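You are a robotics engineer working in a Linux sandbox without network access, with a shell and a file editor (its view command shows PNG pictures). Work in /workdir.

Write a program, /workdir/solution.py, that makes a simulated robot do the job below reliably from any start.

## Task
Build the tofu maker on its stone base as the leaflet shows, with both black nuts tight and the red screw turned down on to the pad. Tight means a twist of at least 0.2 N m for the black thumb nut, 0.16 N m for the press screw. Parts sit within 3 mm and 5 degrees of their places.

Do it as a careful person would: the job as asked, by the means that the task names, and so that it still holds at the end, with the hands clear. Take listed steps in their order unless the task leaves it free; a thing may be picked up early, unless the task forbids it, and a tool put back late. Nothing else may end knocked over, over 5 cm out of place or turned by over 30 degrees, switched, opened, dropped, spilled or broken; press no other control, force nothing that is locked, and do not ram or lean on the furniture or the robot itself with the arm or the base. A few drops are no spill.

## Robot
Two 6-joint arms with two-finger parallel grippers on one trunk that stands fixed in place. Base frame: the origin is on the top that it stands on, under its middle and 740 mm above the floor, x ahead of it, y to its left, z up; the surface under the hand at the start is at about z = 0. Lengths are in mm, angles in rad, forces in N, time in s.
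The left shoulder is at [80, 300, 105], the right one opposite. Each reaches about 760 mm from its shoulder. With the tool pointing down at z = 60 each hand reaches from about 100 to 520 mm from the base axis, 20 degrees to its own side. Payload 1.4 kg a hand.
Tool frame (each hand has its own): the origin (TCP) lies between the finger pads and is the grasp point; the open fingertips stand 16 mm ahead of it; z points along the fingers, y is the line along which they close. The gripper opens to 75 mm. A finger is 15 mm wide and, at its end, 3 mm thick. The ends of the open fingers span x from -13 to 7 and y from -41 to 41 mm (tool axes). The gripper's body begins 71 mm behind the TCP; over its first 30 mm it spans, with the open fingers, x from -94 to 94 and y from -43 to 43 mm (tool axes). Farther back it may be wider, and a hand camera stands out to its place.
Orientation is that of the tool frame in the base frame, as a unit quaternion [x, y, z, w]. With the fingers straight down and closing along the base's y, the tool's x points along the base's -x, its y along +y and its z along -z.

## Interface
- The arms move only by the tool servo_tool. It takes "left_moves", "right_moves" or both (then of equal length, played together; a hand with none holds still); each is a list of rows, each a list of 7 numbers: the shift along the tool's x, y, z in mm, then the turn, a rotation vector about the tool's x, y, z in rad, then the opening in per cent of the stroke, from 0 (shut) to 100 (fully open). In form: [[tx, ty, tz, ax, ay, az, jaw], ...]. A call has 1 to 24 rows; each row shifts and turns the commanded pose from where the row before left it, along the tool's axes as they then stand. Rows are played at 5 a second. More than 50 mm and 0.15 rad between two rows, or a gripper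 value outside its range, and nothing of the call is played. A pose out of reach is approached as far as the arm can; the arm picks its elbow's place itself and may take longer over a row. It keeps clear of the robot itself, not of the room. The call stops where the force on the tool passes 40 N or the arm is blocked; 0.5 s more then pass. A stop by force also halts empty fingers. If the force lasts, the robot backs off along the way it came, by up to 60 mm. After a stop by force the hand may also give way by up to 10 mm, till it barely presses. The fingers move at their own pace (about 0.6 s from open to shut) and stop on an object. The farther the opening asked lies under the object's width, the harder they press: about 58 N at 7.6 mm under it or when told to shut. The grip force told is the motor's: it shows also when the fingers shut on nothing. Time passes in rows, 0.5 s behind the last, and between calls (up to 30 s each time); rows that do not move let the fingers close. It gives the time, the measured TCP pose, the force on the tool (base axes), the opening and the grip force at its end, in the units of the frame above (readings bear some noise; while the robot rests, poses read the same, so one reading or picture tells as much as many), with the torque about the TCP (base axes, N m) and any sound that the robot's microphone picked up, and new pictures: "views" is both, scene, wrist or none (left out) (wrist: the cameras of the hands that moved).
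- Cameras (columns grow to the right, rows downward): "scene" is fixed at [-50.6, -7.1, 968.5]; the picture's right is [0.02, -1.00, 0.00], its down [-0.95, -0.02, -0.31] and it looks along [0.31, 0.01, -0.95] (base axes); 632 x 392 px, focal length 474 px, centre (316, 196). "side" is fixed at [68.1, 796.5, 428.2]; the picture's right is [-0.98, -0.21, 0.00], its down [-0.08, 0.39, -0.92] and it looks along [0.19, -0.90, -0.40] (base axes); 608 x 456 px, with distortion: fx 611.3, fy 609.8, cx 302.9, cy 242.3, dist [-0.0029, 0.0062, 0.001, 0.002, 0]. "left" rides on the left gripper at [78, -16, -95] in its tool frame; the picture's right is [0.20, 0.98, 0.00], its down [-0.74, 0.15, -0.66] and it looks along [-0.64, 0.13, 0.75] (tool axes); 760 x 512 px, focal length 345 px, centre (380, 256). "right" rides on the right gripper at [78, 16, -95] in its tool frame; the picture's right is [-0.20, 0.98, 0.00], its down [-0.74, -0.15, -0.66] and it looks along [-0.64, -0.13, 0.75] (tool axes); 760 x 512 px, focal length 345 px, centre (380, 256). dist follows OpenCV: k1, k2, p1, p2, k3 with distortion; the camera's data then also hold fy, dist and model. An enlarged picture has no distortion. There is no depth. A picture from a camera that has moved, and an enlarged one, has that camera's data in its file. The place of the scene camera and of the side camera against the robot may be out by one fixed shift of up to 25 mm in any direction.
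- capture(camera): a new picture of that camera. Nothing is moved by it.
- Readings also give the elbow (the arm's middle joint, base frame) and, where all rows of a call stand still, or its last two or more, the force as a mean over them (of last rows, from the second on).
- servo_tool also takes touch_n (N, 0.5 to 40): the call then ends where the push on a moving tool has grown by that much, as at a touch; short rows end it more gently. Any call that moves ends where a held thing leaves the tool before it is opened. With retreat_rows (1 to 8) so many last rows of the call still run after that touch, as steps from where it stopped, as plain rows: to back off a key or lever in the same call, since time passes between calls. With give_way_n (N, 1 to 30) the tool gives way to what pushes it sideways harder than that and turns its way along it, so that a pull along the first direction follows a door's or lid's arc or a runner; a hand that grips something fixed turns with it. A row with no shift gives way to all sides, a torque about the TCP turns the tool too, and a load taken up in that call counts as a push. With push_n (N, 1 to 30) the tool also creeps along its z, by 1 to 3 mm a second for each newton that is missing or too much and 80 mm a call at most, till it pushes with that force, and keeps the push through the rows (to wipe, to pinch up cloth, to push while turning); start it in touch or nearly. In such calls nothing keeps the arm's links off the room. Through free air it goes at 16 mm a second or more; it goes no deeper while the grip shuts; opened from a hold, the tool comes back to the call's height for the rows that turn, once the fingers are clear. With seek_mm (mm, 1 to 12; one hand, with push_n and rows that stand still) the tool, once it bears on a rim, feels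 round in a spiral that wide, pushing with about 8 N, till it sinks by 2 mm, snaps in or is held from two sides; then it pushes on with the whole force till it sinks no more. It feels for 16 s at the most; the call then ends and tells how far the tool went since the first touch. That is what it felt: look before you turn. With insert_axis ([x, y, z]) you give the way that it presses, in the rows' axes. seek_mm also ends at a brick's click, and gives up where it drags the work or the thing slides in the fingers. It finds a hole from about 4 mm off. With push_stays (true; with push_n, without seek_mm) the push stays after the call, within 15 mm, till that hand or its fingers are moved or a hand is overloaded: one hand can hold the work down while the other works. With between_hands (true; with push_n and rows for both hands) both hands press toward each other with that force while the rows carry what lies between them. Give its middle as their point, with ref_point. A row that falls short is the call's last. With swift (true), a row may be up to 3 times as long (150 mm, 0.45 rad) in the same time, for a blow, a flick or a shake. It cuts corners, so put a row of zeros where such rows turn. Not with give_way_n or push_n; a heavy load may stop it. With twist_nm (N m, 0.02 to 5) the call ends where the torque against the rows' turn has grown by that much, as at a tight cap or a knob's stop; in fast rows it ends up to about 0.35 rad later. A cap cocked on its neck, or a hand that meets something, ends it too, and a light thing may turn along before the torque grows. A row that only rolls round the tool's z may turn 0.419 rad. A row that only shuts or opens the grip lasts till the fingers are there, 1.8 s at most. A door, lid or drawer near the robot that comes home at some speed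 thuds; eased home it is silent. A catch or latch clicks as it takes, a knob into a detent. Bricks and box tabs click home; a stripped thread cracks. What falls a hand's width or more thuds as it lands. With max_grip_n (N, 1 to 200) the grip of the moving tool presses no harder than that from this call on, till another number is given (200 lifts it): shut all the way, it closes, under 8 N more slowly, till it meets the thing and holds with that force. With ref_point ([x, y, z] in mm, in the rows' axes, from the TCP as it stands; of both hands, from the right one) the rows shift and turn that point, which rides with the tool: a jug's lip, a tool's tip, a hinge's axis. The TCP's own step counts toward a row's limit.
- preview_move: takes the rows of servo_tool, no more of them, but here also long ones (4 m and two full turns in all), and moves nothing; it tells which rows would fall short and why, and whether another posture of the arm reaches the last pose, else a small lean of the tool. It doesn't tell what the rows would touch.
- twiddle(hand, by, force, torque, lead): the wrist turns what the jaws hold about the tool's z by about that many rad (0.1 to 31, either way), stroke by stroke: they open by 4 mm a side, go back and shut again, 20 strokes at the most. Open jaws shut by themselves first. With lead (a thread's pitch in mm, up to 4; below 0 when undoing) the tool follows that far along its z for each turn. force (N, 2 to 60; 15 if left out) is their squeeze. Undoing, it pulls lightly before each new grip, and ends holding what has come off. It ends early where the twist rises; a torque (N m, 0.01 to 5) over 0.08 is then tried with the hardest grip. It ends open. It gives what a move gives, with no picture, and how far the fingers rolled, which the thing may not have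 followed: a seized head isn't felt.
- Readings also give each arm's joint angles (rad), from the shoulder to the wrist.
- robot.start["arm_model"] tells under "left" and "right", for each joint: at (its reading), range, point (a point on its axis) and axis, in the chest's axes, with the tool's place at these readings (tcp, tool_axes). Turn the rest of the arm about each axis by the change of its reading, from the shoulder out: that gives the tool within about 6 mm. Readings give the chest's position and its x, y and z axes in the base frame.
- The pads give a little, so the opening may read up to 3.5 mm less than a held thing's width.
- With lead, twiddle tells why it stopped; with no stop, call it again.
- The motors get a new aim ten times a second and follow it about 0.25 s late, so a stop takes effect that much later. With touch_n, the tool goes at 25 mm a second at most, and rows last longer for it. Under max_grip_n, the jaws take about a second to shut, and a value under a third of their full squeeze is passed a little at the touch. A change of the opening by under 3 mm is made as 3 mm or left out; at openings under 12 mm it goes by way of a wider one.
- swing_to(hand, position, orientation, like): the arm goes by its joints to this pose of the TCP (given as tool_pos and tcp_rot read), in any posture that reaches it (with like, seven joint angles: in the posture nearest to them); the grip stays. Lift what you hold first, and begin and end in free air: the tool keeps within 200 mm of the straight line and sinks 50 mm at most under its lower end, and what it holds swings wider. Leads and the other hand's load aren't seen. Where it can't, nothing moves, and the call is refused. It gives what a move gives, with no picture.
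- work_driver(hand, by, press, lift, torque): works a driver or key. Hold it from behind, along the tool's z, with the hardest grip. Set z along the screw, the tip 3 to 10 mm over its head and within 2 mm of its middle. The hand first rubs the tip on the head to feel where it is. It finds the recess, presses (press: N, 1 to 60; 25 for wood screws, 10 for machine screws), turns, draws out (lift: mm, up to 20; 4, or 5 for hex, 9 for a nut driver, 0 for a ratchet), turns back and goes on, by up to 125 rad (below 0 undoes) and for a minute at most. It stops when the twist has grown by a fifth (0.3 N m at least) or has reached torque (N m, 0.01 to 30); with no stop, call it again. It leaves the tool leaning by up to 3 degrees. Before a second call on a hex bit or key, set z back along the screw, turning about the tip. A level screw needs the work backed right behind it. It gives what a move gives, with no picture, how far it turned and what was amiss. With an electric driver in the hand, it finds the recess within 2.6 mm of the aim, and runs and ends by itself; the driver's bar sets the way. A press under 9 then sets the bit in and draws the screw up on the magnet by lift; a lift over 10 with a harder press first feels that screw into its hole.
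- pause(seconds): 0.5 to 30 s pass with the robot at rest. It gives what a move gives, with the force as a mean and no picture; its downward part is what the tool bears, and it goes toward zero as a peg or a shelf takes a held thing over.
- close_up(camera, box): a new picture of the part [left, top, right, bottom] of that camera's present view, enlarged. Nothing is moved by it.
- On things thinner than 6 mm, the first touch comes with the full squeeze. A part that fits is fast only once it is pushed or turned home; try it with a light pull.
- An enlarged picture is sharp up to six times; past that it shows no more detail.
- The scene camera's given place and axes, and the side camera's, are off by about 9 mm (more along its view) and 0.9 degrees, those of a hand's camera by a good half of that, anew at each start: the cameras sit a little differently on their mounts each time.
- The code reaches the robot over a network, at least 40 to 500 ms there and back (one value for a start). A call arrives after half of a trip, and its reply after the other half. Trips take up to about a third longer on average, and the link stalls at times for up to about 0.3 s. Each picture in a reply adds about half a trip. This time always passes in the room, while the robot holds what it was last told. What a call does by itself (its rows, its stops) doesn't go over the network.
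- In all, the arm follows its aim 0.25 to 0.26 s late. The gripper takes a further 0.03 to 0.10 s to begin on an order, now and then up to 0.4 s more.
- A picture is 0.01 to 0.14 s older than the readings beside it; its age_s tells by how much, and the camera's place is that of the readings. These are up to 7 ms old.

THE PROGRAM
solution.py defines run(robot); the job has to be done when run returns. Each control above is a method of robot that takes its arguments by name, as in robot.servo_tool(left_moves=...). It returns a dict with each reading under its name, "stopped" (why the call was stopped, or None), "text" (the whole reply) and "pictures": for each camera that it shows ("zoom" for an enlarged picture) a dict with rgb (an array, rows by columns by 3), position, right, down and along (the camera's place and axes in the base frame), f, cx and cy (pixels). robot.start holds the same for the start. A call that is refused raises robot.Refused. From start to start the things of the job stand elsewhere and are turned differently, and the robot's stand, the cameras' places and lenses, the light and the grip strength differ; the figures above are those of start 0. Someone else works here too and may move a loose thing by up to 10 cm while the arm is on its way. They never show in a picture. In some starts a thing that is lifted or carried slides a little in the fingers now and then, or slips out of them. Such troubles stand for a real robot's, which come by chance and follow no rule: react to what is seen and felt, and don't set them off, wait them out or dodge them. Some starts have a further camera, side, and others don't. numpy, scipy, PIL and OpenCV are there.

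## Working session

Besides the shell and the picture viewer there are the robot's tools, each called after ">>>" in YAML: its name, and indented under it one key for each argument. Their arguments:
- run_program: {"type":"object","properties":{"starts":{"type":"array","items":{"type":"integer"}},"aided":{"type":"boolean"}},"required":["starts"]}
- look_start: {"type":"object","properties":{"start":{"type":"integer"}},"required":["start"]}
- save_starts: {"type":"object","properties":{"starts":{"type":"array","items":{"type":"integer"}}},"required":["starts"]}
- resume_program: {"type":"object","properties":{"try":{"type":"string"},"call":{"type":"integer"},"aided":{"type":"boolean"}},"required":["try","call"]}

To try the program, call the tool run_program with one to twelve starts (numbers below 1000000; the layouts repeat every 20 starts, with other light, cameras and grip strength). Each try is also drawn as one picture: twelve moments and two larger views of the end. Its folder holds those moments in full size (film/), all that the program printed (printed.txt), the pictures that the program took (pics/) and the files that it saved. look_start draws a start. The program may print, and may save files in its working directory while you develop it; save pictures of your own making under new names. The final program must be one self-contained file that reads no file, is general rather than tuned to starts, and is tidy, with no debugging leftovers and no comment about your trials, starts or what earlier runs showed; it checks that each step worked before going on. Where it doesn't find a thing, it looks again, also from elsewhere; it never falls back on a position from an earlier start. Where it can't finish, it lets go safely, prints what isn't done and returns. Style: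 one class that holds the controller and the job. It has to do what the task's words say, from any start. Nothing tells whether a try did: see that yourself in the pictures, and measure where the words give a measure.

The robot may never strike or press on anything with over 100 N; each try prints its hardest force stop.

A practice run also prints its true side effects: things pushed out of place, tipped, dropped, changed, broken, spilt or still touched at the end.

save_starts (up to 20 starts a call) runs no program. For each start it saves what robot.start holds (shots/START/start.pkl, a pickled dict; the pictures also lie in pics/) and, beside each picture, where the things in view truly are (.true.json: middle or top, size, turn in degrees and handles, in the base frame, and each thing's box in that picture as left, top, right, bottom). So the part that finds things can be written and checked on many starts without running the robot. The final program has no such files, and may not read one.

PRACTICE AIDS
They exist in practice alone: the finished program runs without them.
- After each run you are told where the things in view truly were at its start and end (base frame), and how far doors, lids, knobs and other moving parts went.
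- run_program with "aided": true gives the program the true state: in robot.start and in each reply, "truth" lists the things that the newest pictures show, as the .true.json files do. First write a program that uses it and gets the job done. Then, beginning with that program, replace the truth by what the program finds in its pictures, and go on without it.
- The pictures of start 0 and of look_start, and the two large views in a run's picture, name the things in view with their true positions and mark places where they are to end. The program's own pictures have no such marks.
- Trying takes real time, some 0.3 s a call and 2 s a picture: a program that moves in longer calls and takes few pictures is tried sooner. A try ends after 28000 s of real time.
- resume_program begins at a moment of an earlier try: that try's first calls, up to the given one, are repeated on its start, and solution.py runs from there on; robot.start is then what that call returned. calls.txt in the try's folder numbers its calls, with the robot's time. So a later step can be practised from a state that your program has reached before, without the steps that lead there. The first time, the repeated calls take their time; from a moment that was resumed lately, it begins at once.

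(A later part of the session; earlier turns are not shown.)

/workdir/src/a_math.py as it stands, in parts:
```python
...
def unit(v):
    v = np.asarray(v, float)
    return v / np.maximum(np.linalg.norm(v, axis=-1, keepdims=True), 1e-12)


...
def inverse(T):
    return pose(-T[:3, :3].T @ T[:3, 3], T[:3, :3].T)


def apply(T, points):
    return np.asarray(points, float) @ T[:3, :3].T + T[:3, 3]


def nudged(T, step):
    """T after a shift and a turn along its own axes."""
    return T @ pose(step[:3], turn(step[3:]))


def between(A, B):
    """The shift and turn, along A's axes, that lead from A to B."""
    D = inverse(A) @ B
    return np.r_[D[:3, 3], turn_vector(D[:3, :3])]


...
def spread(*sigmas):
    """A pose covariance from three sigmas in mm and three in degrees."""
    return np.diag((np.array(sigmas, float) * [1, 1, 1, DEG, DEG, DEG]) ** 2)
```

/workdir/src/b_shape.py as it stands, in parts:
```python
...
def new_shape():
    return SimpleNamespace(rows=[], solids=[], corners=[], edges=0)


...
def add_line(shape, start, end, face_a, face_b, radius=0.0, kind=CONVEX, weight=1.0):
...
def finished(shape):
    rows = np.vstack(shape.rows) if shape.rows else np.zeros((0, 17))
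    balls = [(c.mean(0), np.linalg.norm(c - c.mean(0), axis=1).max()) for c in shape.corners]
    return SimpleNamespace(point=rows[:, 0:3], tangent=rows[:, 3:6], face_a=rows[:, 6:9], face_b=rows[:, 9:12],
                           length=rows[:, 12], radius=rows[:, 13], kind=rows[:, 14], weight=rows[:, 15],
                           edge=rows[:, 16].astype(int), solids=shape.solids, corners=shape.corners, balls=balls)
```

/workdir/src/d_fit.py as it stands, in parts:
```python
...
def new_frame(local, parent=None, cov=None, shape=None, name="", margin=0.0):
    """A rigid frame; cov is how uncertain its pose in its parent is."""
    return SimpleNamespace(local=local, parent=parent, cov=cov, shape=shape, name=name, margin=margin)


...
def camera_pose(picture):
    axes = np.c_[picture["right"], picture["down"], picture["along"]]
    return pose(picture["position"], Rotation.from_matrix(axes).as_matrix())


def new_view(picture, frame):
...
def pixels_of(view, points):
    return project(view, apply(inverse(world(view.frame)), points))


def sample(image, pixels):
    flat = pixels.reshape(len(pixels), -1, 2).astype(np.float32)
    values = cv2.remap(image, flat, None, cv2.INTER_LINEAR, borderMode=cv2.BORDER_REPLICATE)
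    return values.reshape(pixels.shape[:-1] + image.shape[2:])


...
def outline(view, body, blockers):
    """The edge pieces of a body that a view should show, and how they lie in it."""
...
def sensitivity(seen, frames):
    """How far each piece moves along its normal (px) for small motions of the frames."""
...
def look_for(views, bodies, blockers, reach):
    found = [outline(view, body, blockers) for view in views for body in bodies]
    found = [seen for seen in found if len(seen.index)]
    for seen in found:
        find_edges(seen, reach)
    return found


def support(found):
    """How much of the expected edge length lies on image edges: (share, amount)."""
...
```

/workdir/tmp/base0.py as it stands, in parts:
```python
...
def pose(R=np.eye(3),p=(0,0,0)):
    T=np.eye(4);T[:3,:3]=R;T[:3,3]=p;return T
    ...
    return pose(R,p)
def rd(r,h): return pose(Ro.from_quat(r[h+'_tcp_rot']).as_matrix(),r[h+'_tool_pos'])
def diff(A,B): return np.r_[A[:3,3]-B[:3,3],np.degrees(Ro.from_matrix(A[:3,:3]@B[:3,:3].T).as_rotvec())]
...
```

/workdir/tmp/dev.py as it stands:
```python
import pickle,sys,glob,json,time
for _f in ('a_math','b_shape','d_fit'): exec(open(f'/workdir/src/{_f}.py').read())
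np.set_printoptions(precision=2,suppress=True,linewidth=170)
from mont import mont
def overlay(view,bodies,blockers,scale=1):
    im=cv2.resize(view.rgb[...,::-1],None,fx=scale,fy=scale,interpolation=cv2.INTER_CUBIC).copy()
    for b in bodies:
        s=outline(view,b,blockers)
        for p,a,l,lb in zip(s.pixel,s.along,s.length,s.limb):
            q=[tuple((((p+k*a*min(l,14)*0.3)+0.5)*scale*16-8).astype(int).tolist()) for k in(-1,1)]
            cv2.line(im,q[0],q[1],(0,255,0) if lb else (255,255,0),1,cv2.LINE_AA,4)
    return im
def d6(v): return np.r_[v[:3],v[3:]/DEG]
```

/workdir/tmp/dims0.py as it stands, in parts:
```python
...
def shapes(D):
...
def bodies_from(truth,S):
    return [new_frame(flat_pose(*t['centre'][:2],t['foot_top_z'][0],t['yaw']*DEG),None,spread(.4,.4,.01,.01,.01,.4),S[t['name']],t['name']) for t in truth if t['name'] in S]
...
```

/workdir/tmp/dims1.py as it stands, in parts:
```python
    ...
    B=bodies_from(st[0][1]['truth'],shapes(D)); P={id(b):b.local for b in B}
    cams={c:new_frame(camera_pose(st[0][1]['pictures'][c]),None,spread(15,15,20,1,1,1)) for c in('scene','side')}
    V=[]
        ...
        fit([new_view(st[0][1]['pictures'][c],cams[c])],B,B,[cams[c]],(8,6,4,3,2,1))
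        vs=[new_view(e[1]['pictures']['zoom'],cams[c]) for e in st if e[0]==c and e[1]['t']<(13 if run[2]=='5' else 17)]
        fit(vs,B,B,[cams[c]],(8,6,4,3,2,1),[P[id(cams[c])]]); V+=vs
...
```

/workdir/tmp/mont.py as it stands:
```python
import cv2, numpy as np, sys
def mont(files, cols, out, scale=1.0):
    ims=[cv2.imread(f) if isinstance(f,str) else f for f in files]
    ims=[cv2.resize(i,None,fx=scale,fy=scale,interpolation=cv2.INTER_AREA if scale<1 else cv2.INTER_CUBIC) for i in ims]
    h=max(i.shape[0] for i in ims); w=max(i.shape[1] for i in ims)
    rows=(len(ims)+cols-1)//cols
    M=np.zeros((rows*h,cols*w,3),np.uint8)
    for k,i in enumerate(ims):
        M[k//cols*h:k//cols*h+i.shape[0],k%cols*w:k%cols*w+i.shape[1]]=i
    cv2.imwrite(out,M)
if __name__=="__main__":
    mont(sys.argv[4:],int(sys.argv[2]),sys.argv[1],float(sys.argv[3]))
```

>>> run_program:
  starts: [8]

```text
start 8: the program ran to its end; ended at 78 s after 85 calls; force stops 0; side effects: none; picture: runs/007_start8/film.png
truly, at the start (base frame, mm): tofu maker base middle [332.0, 145.0, 88.0], turned -97.0 degrees; drain plate middle [187.0, -85.0, 6.0], turned -72.0 degrees; long mould wall middle [367.0, -253.0, 40.0], turned 3.0 degrees; short mould wall middle [363.0, -165.0, 40.0], turned 3.0 degrees; long mould wall middle [369.0, -297.0, 40.0], turned 3.0 degrees; short mould wall middle [365.0, -209.0, 40.0], turned 3.0 degrees; pressing board middle [194.0, 75.0, 20.0], turned -100.0 degrees; pressure pad middle [90.0, 27.0, 8.0], turned -67.0 degrees; cross beam middle [447.0, 130.0, 10.0], turned -90.0 degrees; black thumb nut middle [321.0, -47.0, 8.0], turned -72.0 degrees; black thumb nut middle [380.0, -84.0, 8.0], turned -56.0 degrees; press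 screw middle [402.0, 341.0, 41.0], turned -83.0 degrees; screw stand middle [402.0, 341.0, 16.0], turned -83.0 degrees; drying rack middle [366.0, -231.0, 10.0], turned 3.0 degrees; green leaf glass middle [305.0, 460.0, 38.0], turned -90.0 degrees; amber tea flask middle [210.0, 460.0, 33.0], turned -90.0 degrees
truly, at the end (base frame, mm): tofu maker base middle [332.0, 145.0, 88.0], turned -97.0 degrees; drain plate middle [187.0, -85.0, 6.0], turned -72.0 degrees; long mould wall middle [367.0, -253.0, 40.0], turned 3.0 degrees; short mould wall middle [363.0, -165.0, 40.0], turned 3.0 degrees; long mould wall middle [369.0, -297.0, 40.0], turned 3.0 degrees; short mould wall middle [365.0, -209.0, 40.0], turned 3.0 degrees; pressing board middle [194.0, 75.0, 20.0], turned -100.0 degrees; pressure pad middle [90.0, 27.0, 8.0], turned -67.0 degrees; cross beam middle [447.0, 130.0, 10.0], turned -90.0 degrees; black thumb nut middle [321.0, -47.0, 8.0], turned -72.0 degrees; black thumb nut middle [380.0, -84.0, 8.0], turned -56.0 degrees; press screw middle [402.0, 341.0, 41.0], turned -83.0 degrees; amber tea flask middle [210.0, 460.0, 33.0], turned -90.0 degrees; green leaf glass middle [305.0, 460.0, 38.0], turned -90.0 degrees; pale upper shelf middle [270.0, 552.0, 7.0], turned 0.0 degrees; screw stand middle [402.0, 341.0, 16.0], turned -83.0 degrees
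41] F [-1.4, -1.1, -3.8] None
50.9 left cmd [230. 400. 200.] err [ 2.4 -3.4  3.1  0.  -1.1  0. ] F [2.1, -0.6, 2.7] None
52.2 left cmd [230. 400. 200.] err [ 1.6  -2.8   2.4  -0.13 -0.98  0.1 ] F [0.7, -0.5, 0.8] None
53.0 left cmd [230. 400. 200.] err [ 1.6  -2.8   2.4  -0.13 -0.98  0.1 ] F [1.1, -0.4, 1.8] None
54.2 right cmd [ 250. -450.  200.] err [ 1.3  -4.3  -1.9  -0.16 -0.05 -0.27] F [0.9, -0.4, 0.2] None
55.1 right cmd [ 250. -450.  200.] err [ 1.3  -4.3  -1.9  -0.16 -0.05 -0.27] F [1.1, -0.3, 0.4] None
56.5 left cmd [230. 400. 200.] err [ 1.3  -2.9   2.3  -0.14 -0.87  0.21] F [1.0, -1.2, 0.2] None
57.4 left cmd [230. 400. 200.] err [ 1.3  -2.9   2.2  -0.14 -0.87  0.21] F [-0.3, -0.3, -0.4] None
58.7 right cmd [ 250. -450.  200.] err [ 1.4  -3.8  -2.   -0.18 -0.04 -0.17] F [2.7, -0.7, 1.0] None
59.6 right cmd [ 250. -450.  200.] err [ 1.4  -3.8  -2.1  -0.18 -0.04 -0.17] F [1.3, -1.2, 2.8] None
61.0 left cmd [230. 400. 200.] err [ 0.9  -2.9   2.   -0.08 -0.74 -0.24] F [-0.1, -0.7, 0.9] None
61.9 left cmd [230. 400. 200.] err [ 0.9  -2.9   2.   -0.08 -0.74 -0.24] F [0.0, -1.6, 0.4] None
63.3 right cmd [ 250. -450.  200.] err [ 0.9  -3.8  -2.2  -0.04  0.03 -0.15] F [0.5, 0.3, 0.6] None
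64.2 right cmd [ 250. -450.  200.] err [ 0.9  -3.8  -2.2  -0.04  0.03 -0.15] F [1.8, -1.1, 1.6] None
65.5 left cmd [230. 400. 200.] err [ 0.9  -3.    1.8  -0.08 -0.74 -0.24] F [1.2, 0.9, 0.9] None
66.4 left cmd [230. 400. 200.] err [ 0.9  -3.    1.8  -0.08 -0.74 -0.24] F [1.0, 0.7, 2.3] None
67.8 right cmd [ 250. -450.  200.] err [ 1.   -3.6  -2.2  -0.04  0.03 -0.15] F [1.0, 0.6, -0.1] None
68.7 right cmd [ 250. -450.  200.] err [ 1.   -3.6  -2.2  -0.04  0.03 -0.15] F [0.8, 0.2, -0.7] None
70.0 left cmd [230. 400. 200.] err [ 0.6  -2.8   1.6  -0.08 -0.74 -0.24] F [0.1, -0.9, 0.8] None
70.9 left cmd [230. 400. 200.] err [ 0.6  -2.8   1.6  -0.08 -0.74 -0.24] F [1.2, -0.9, 1.0] None
72.3 right cmd [ 250. -450.  200.] err [ 1.   -3.5  -2.2  -0.04  0.03 -0.15] F [0.6, -0.7, 0.3] None
73.2 right cmd [ 250. -450.  200.] err [ 1.   -3.5  -2.2  -0.04  0.03 -0.15] F [1.5, 0.0, 0.7] None
74.5 left cmd [230. 400. 200.] err [ 0.6  -2.9   1.5  -0.08 -0.74 -0.24] F [0.4, -0.2, 0.8] None
75.4 left cmd [230. 400. 200.] err [ 0.5  -2.9   1.5  -0.08 -0.74 -0.24] F [0.7, -0.6, -0.3] None
76.6 right cmd [ 250. -450.  200.] err [ 1.   -3.4  -2.2  -0.06  0.03 -0.05] F [0.9, -0.4, -0.6] None
77.5 right cmd [ 250. -450.  200.] err [ 1.   -3.4  -2.2  -0.06  0.03 -0.05] F [-0.4, -0.9, -1.0] None
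```

```bash
cd /workdir/tmp; sed -i "s/e\[1\]\['t'\]/e[2]['t']/" dims1.py; time python3 dims1.py; grep cmd ../runs/007_start8/printed.txt | sed -n 1,26p | cut -c1-90 | awk 'NR%3==0'; P=../runs/007_start8/pics; python3 mont.py a.png 3 1 $(ls $P/*zoom.png | awk 'NR%4==1')  $(ls $P/*zoom.png | awk 'NR%4==3')
```

```text
005_start6 scene 3 [12.34 -6.16 23.79 -0.14 -0.11  0.34] (np.float64(0.48401871482480835), np.float64(447.07086810546076))
005_start6 side 6 [ -2.62  10.61 -18.86   0.02  -0.06  -0.47] (np.float64(0.5199968911643464), np.float64(768.7639052765453))
006_start0 scene 12 [-1.54  7.15  4.65  0.92 -0.33  0.84] (np.float64(0.520826074363764), np.float64(1533.1386113789215))
006_start0 side 12 [  4.95  15.83 -14.74   0.8   -0.1    0.31] (np.float64(0.4497773862967862), np.float64(1722.7435887622617))
006_start4 scene 12 [ -9.53  11.27 -13.18   0.1   -1.08   0.62] (np.float64(0.5465573288277544), np.float64(1577.561834438456))
006_start4 side 12 [-1.83  8.21 -6.79 -0.36 -0.35 -0.42] (np.float64(0.4841380104659466), np.float64(1797.9317636544959))
bh=32.18(0.05) br=3.55(0.08) px=107.98(0.03) pr=7.48(0.01) psh=142.23(0.06) tr=3.93(0.02) ry=46.79(0.02) rl=89.92(0.15) rw=4.47(0.08) rh=7.34(0.08) rr=0.18(0.13) sx=88.99(0.04) sy=37.10(0.05) sw=3.62(0.08) sl=20.04(0.13) sh=6.37(0.08) pinx=29.98(0.05) pinr=4.01(0.03) pinh=8.88(0.08) pinc=1.53(0.07) dr=1.10(0.07) dhx=29.95(0.08) dhr=4.82(0.06) dsr=1.81(0.06) dsx=17.43(0.04) dsy=18.00(0.08) wr=0.59(0.05) wni=54.43(0.05) wno=67.58(0.05) wnd=30.45(0.11) vni=30.48(0.04) vno=43.61(0.05) vnd=30.64(0.07) vr=0.54(0.04) ol=107.10(0.17) oh=12.31(0.11) orad=2.57(0.13) hw=21.65(0.08) hh=19.74(0.17) hr=1.78(0.19) opr=3.93(0.07) opc=1.42(0.13) padc=1.54(0.06) chx=108.04(0.08) chr=4.54(0.06) ccr=5.31(0.08) nhr=4.15(0.06)
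48
4.5 left cmd [400. 300. 300.] err [-1.1  -0.2   0.1   0.29  0.77 -0.5 ] F [0.2, 1.7, 0.1] 
10.9 left cmd [330.   0. 380.] err [ 2.8   4.4   4.2  -0.55  0.43  0.56] F [0.0, 2.1, 1.1]
15.1 left cmd [330.   0. 380.] err [ 2.3   2.6   3.5  -0.29  0.15  0.47] F [0.0, 0.1, 2.0]
21.5 left cmd [330.   0. 380.] err [-0.7   1.7   3.6  -0.32 -0.08 -0.19] F [0.7, 0.7, 1.2]
26.3 left cmd [330.   0. 380.] err [-0.3   0.6   2.8  -0.34 -0.02 -0.28] F [-0.6, 1.0, 1.6
35.4 left cmd [330.   0. 380.] err [-2.3  -0.4   4.4   0.17 -0.26  0.15] F [-0.6, -1.5, 2.
40.0 left cmd [330.   0. 380.] err [-2.   -0.5   3.7   0.11 -0.11  0.13] F [0.3, -0.5, 1.9
48.6 left cmd [400. 300. 300.] err [-0.9  -1.7  -3.6   0.03 -0.    0.41] F [-1.4, -1.1, -3
real	0m48.156s
user	0m49.239s
sys	0m1.300s
```

View /workdir/tmp/a.png

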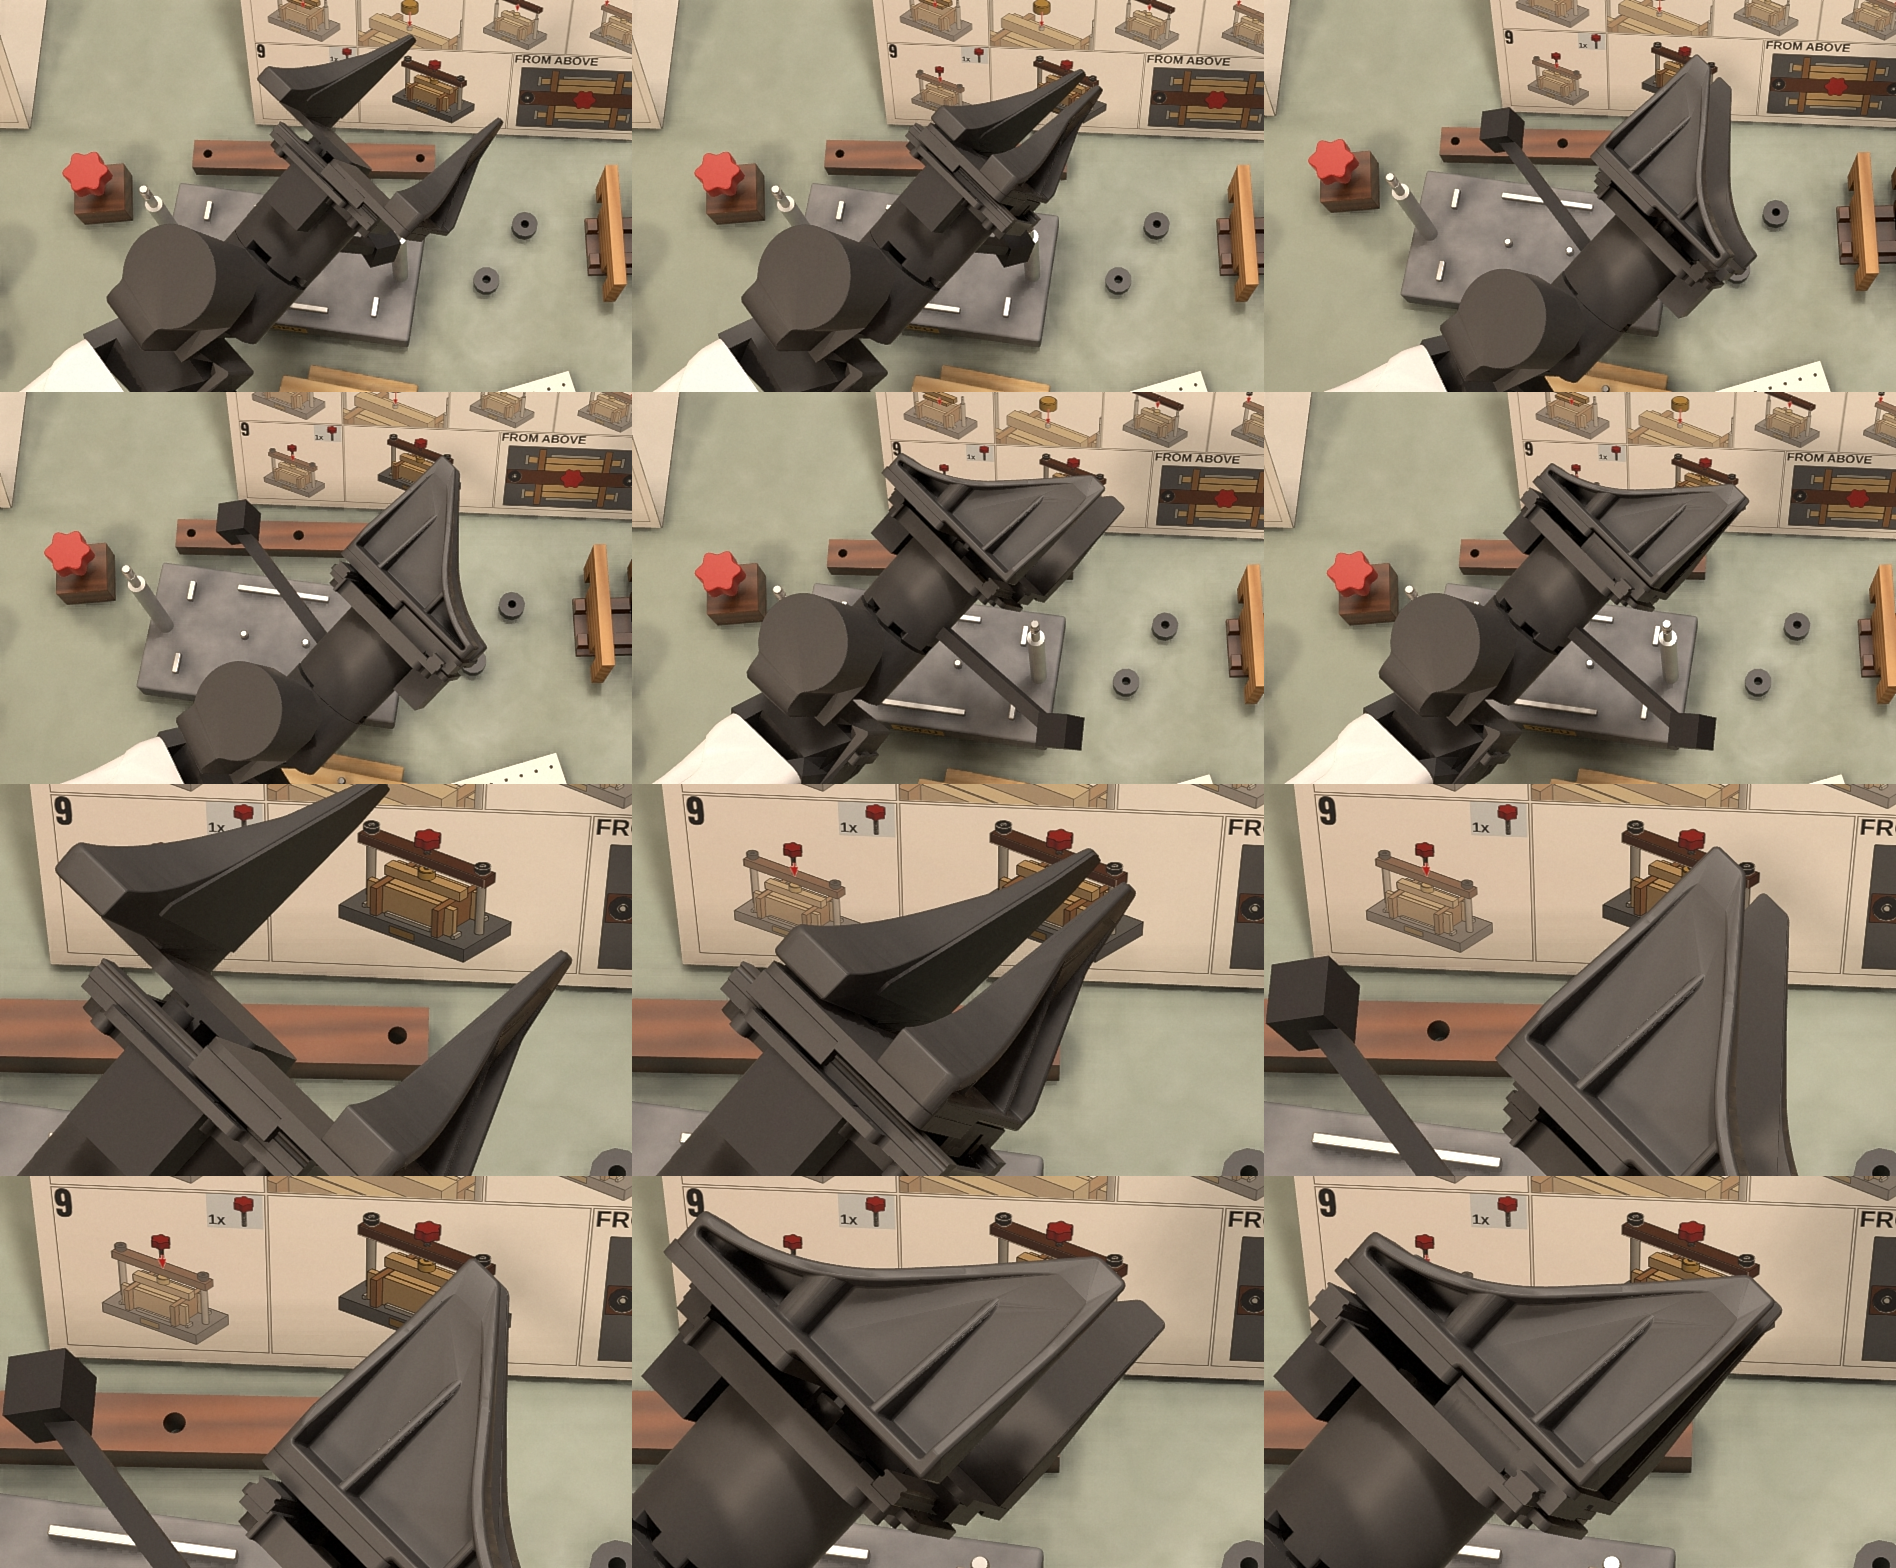

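```bash
cd /workdir
cd tmp; cat > fing0.py <<'E'
from dims0 import *
D=pickle.load(open('D.pkl','rb'));S=shapes(D)
L=pickle.load(open('/workdir/runs/007_start8/log.pkl','rb'))
truth=json.load(open('/workdir/shots/8/pics/000_scene.true.json'))['things']
B=bodies_from(truth,S)
cam=new_frame(camera_pose(L[0][1]['pictures']['scene']),None,spread(15,15,20,1,1,1))
fit([new_view(L[0][1]['pictures']['scene'],cam)],B,B,[cam],(8,6,4,3,2,1))
E=[e for e in L if e[0]=='scene']
def rd(r,h): return pose(r[h+'_tool_pos'],Rotation.from_quat(r[h+'_tcp_rot']).as_matrix())
def ortho(e,fn,ur,vr,k):
    v=new_view(e[1]['pictures']['zoom'],cam);T=rd(e[2],'left')
    u,w=np.meshgrid(np.arange(*ur,1/k),np.arange(*vr,1/k))
    im=sample(v.rgb,pixels_of(v,apply(T,fn(u,w))))[...,::-1]
    im=(255*(im/255.)**0.6).astype(np.uint8).copy()
    for a in range(ur[0],ur[1],10):
        cv2.line(im,((a-ur[0])*k,0),((a-ur[0])*k,im.shape[0]),(0,200,0) if a else (0,0,255),1); 
        if a%20==0: cv2.putText(im,str(a),((a-ur[0])*k+2,10),0,.35,(255,0,0))
    for a in range(vr[0],vr[1],10):
        cv2.line(im,(0,(a-vr[0])*k),(im.shape[1],(a-vr[0])*k),(0,200,0) if a else (0,0,255),1)
        if a%20==0: cv2.putText(im,str(a),(0,(a-vr[0])*k-2),0,.35,(255,0,0))
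    return im
ims=[ortho(E[10],lambda u,w:np.stack([u,0*u,w],-1),(-120,110),(-200,30),4),
     ortho(E[2],lambda u,w:np.stack([0*u-44,u,w],-1),(-110,110),(-200,30),4)]
mont(ims,2,'a.png')
P='/workdir/runs/007_start8/pics/'
fs=sorted(glob.glob(P+'*left.png'))[1:]; gs=sorted(glob.glob(P+'*right.png'))[1:]
mont([(255*(cv2.imread(f)/255.)**0.55).astype(np.uint8) for f in (fs[0],fs[4],gs[0],gs[4])],2,'b.png',1.2)
E
python3 fing0.py
```

```text
(no output)
```

View /workdir/tmp/a.png

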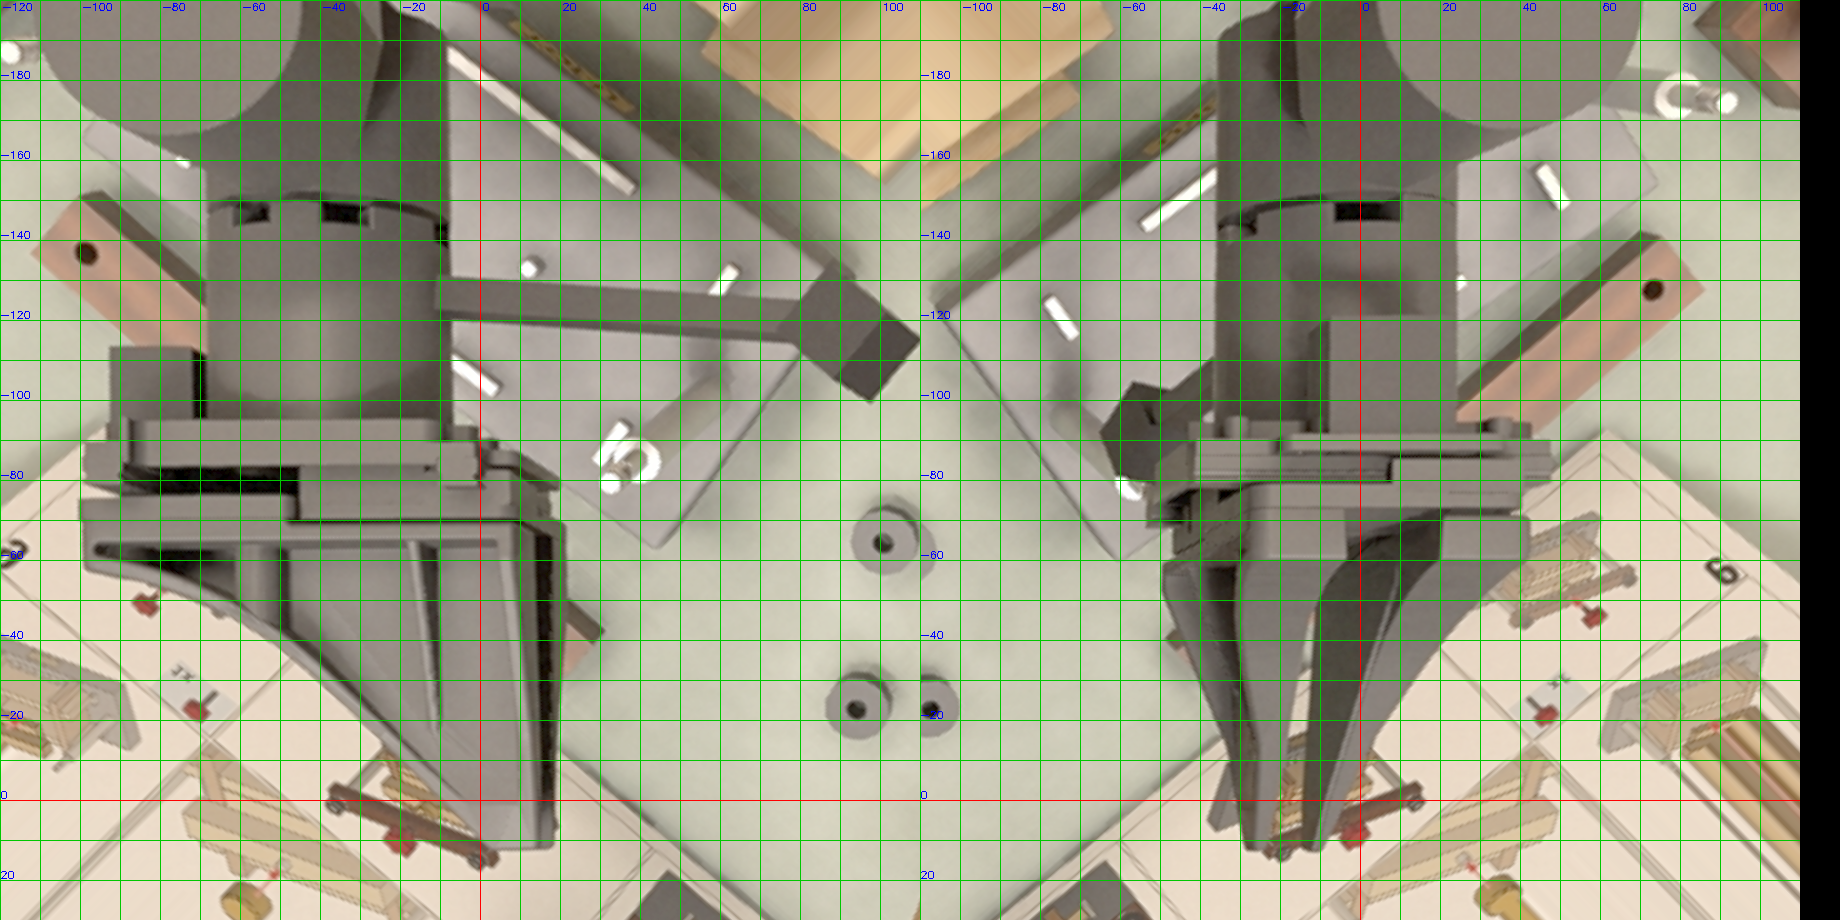

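View /workdir/tmp/b.png

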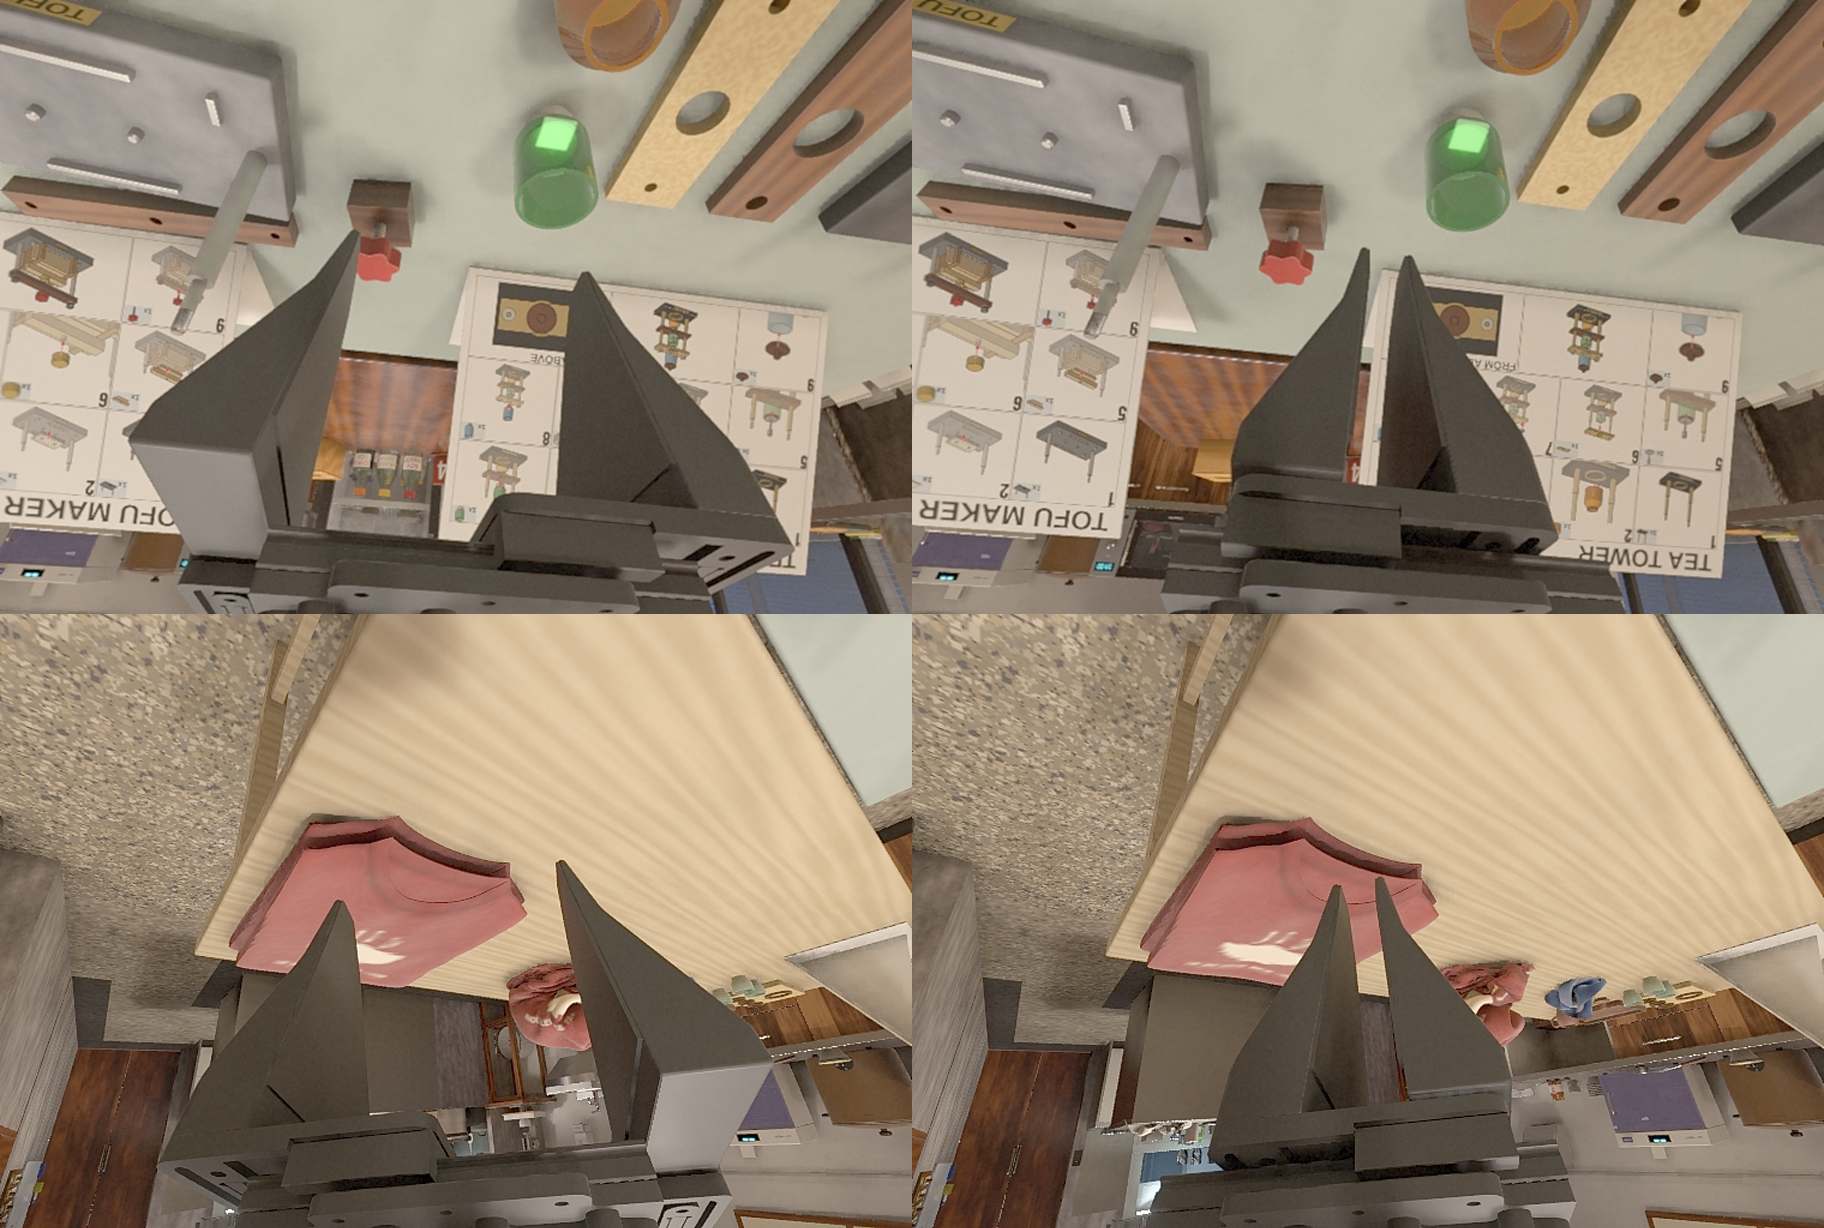

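```bash
cd /workdir/tmp; cat > fing1.py <<'E'
from dev import *
F0=dict(xf0=6.5,t0=3,xf1=7.5,t1=6,z1=0,xf2=11,t2=27,z2=-46,xf3=12,t3=32,xi3=12,yi3=2.5,xb0=-7,xb1=-47,yb1=3,zt=16,yi0=0)
def finger(F,side):
    d=SimpleNamespace(**F);s=new_shape();m=np.array([1,side,1.])
    def ln(a,b,fa,fb):
        a,b=np.array(a)*m,np.array(b)*m;t=unit(b-a);fa,fb=(unit(np.array(f)*m-t*(np.array(f)*m@t)) for f in(fa,fb));add_line(s,a,b,fa,fb)
    FI0,FI1=(d.xf0,d.yi0,d.zt),(d.xi3,d.yi3,-60)
    FO=[(d.xf0,d.t0,d.zt),(d.xf1,d.t1,d.z1),(d.xf2,d.t2,d.z2),(d.xf3,d.t3,-60)]
    BI0,BI1=(d.xb0,d.yi0,d.zt),(d.xb1,d.yb1,-30)
    ln(FI0,FI1,X,-Y)
    for a,b in zip(FO,FO[1:]): ln(a,b,X,Y)
    ln(FI0,FO[0],X,Z); ln(FI0,BI0,-Y,Z); ln(BI0,BI1,-Y,(-1,0,1))
    return finished(s)
def rd(r,h): return pose(r[h+'_tool_pos'],Rotation.from_quat(r[h+'_tcp_rot']).as_matrix())
if __name__=='__main__':
  G=[]
  for f in sorted(glob.glob('/workdir/shots/*/start.pkl'))[:26]:
    s=pickle.load(open(f,'rb'))
    for h in('left','right'): G.append((inverse(rd(s,h))@camera_pose(s['pictures'][h]),[(s['pictures'][h],s[h+'_opening'])]))
  for run in ('007_start8','006_start0','006_start4'):
    L=pickle.load(open(f'/workdir/runs/{run}/log.pkl','rb'))
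    for h in('left','right'):
        E=[e for e in L if e[0]==h and h in e[1]['pictures']]
        if h=='left' or run[2]=='7':G.append((inverse(rd(L[0][1],h))@camera_pose(L[0][1]['pictures'][h]),[(e[1]['pictures'][h],e[2][h+'_opening']) for e in E]))
  F=dict(F0);keys=[k for k in F if k not in('zt','yi0')]
  Q=[]
  for M,ps in G:
    cam=new_frame(M,None,spread(3,3,3,.4,.4,.4));Q.append((cam,M,[(new_view(p,cam),o) for p,o in ps]))
  for play in (14,12,10,8,6,5,4,3,3,2,2,1,1,.5,.5):
    S={k:finger(F,k) for k in(1,-1)};Sd=[{k:finger({**F,q:F[q]+1e-3},k) for k in(1,-1)} for q in keys]
    n=len(keys)+6*len(Q);o=len(keys);W=np.zeros((n,n));home=np.zeros(n);W[:o,:o]=np.eye(o)/(.05 if play>9 else 3)**2;home[:o]=[F0[k]-F[k] for k in keys];RR=[];FF=[]
    for cam,M,vs in Q:
        for v,op in vs:
            for k in(1,-1):
                b=new_frame(pose((0,k*op/2,0)),shape=S[k])
                for s in look_for([v],[b],[],int(2.5*play)+3):
                    s.weight=s.weight*s.limb
                    R=np.zeros((len(s.index),n));R[:,o:o+6]=sensitivity(s,[cam])
                    for j in range(len(keys)):
                        if len(Sd[j][k].point)!=len(S[k].point):continue
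                        s2=outline(v,new_frame(b.local,shape=Sd[j][k]),[]);m=np.searchsorted(s2.index,s.index).clip(0,len(s2.index)-1)
                        R[:,j]=dot(s2.pixel[m]-s.pixel,s.normal)*1e3*(s2.index[m]==s.index)
                    RR.append(R);FF.append(s)
        W[o:o+6,o:o+6]=np.linalg.inv(cam.cov);home[o:o+6]=between(cam.local,M);o+=6
    rows=np.vstack(RR); offset,strength,sigma,weight=(np.concatenate([getattr(s,k) for s in FF]) for k in("offset","strength","sigma","weight"))
    step=np.zeros(n)
    for sh in(1,1,.8,.7):
        width=np.hypot(sigma+.2,play*sh)[:,None]; odds=strength*np.exp(-.5*((offset-(rows@step)[:,None])/width)**2);tot=odds.sum(1)+1e-9
        tr=.15*weight*tot/(tot+.1)/(sigma**2+(.25*play)**2);H=rows.T@(rows*tr[:,None])+W
        step=np.linalg.solve(H,rows.T@(tr*dot(odds,offset)/tot)+W@home)
    for j,k in enumerate(keys):F[k]+=step[j]
    for i,(cam,M,vs) in enumerate(Q):cam.local=nudged(cam.local,step[len(keys)+6*i:][:6])
  sd=np.sqrt(np.diag(np.linalg.inv(H)));print(' '.join(f'{k}={F[k]:.2f}({sd[j]:.2f})' for j,k in enumerate(keys)),support(FF))
  E=np.array([np.r_[c.local[:3,3]-M[:3,3],d6(between(M,c.local))[3:]] for c,M,_ in Q]);print(E.mean(0),E.std(0),np.abs(E).max(0))
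  print(np.mean([M for c,M,_ in Q if M[1,3]<0],0).round(4).tolist())
  ims=[]
  for i,j in((0,0),(3,0),(8,0),(-4,2),(-4,4),(-3,4)):
    v,op=Q[i][2][j];ims.append(overlay(v,[new_frame(pose((0,k*op/2,0)),shape=finger(F,k)) for k in(1,-1)],[],2)[340:900,300:1220])
  mont(ims,2,'a.png')
E
time python3 fing1.py; python3 - <<'E'
import pickle; from mont import mont
ims=pickle.load(open('ims.pkl','rb'))
mont([ims[i] for i in (1,2,4,7,9,25,26,37,43)],3,'b.png')
E
```

```text
xf0=7.05(0.39) t0=2.81(0.05) xf1=7.19(0.40) t1=7.48(0.09) z1=-10.93(0.26) xf2=7.03(0.41) t2=23.40(0.16) z2=-48.48(0.20) xf3=0.17(0.49) t3=30.63(0.29) xi3=16.11(0.85) yi3=3.78(0.15) xb0=-5.58(0.40) xb1=-45.24(0.49) yb1=1.80(0.07) (np.float64(0.8282290021138007), np.float64(4621.93526045167))
[ 0.15 -0.13  1.38  0.06 -0.03 -0.04] [4.55 3.52 4.4  0.24 0.22 0.31] [14.28  7.73 10.04  0.67  0.52  0.95]
[[0.2029, -0.7385, -0.643, 78.0143], [0.9792, 0.1529, 0.1334, -16.2256], [-0.0002, -0.6566, 0.7542, -95.021], [0.0, 0.0, 0.0, 1.0]]
real	0m17.590s
user	0m17.215s
sys	0m1.330s
```

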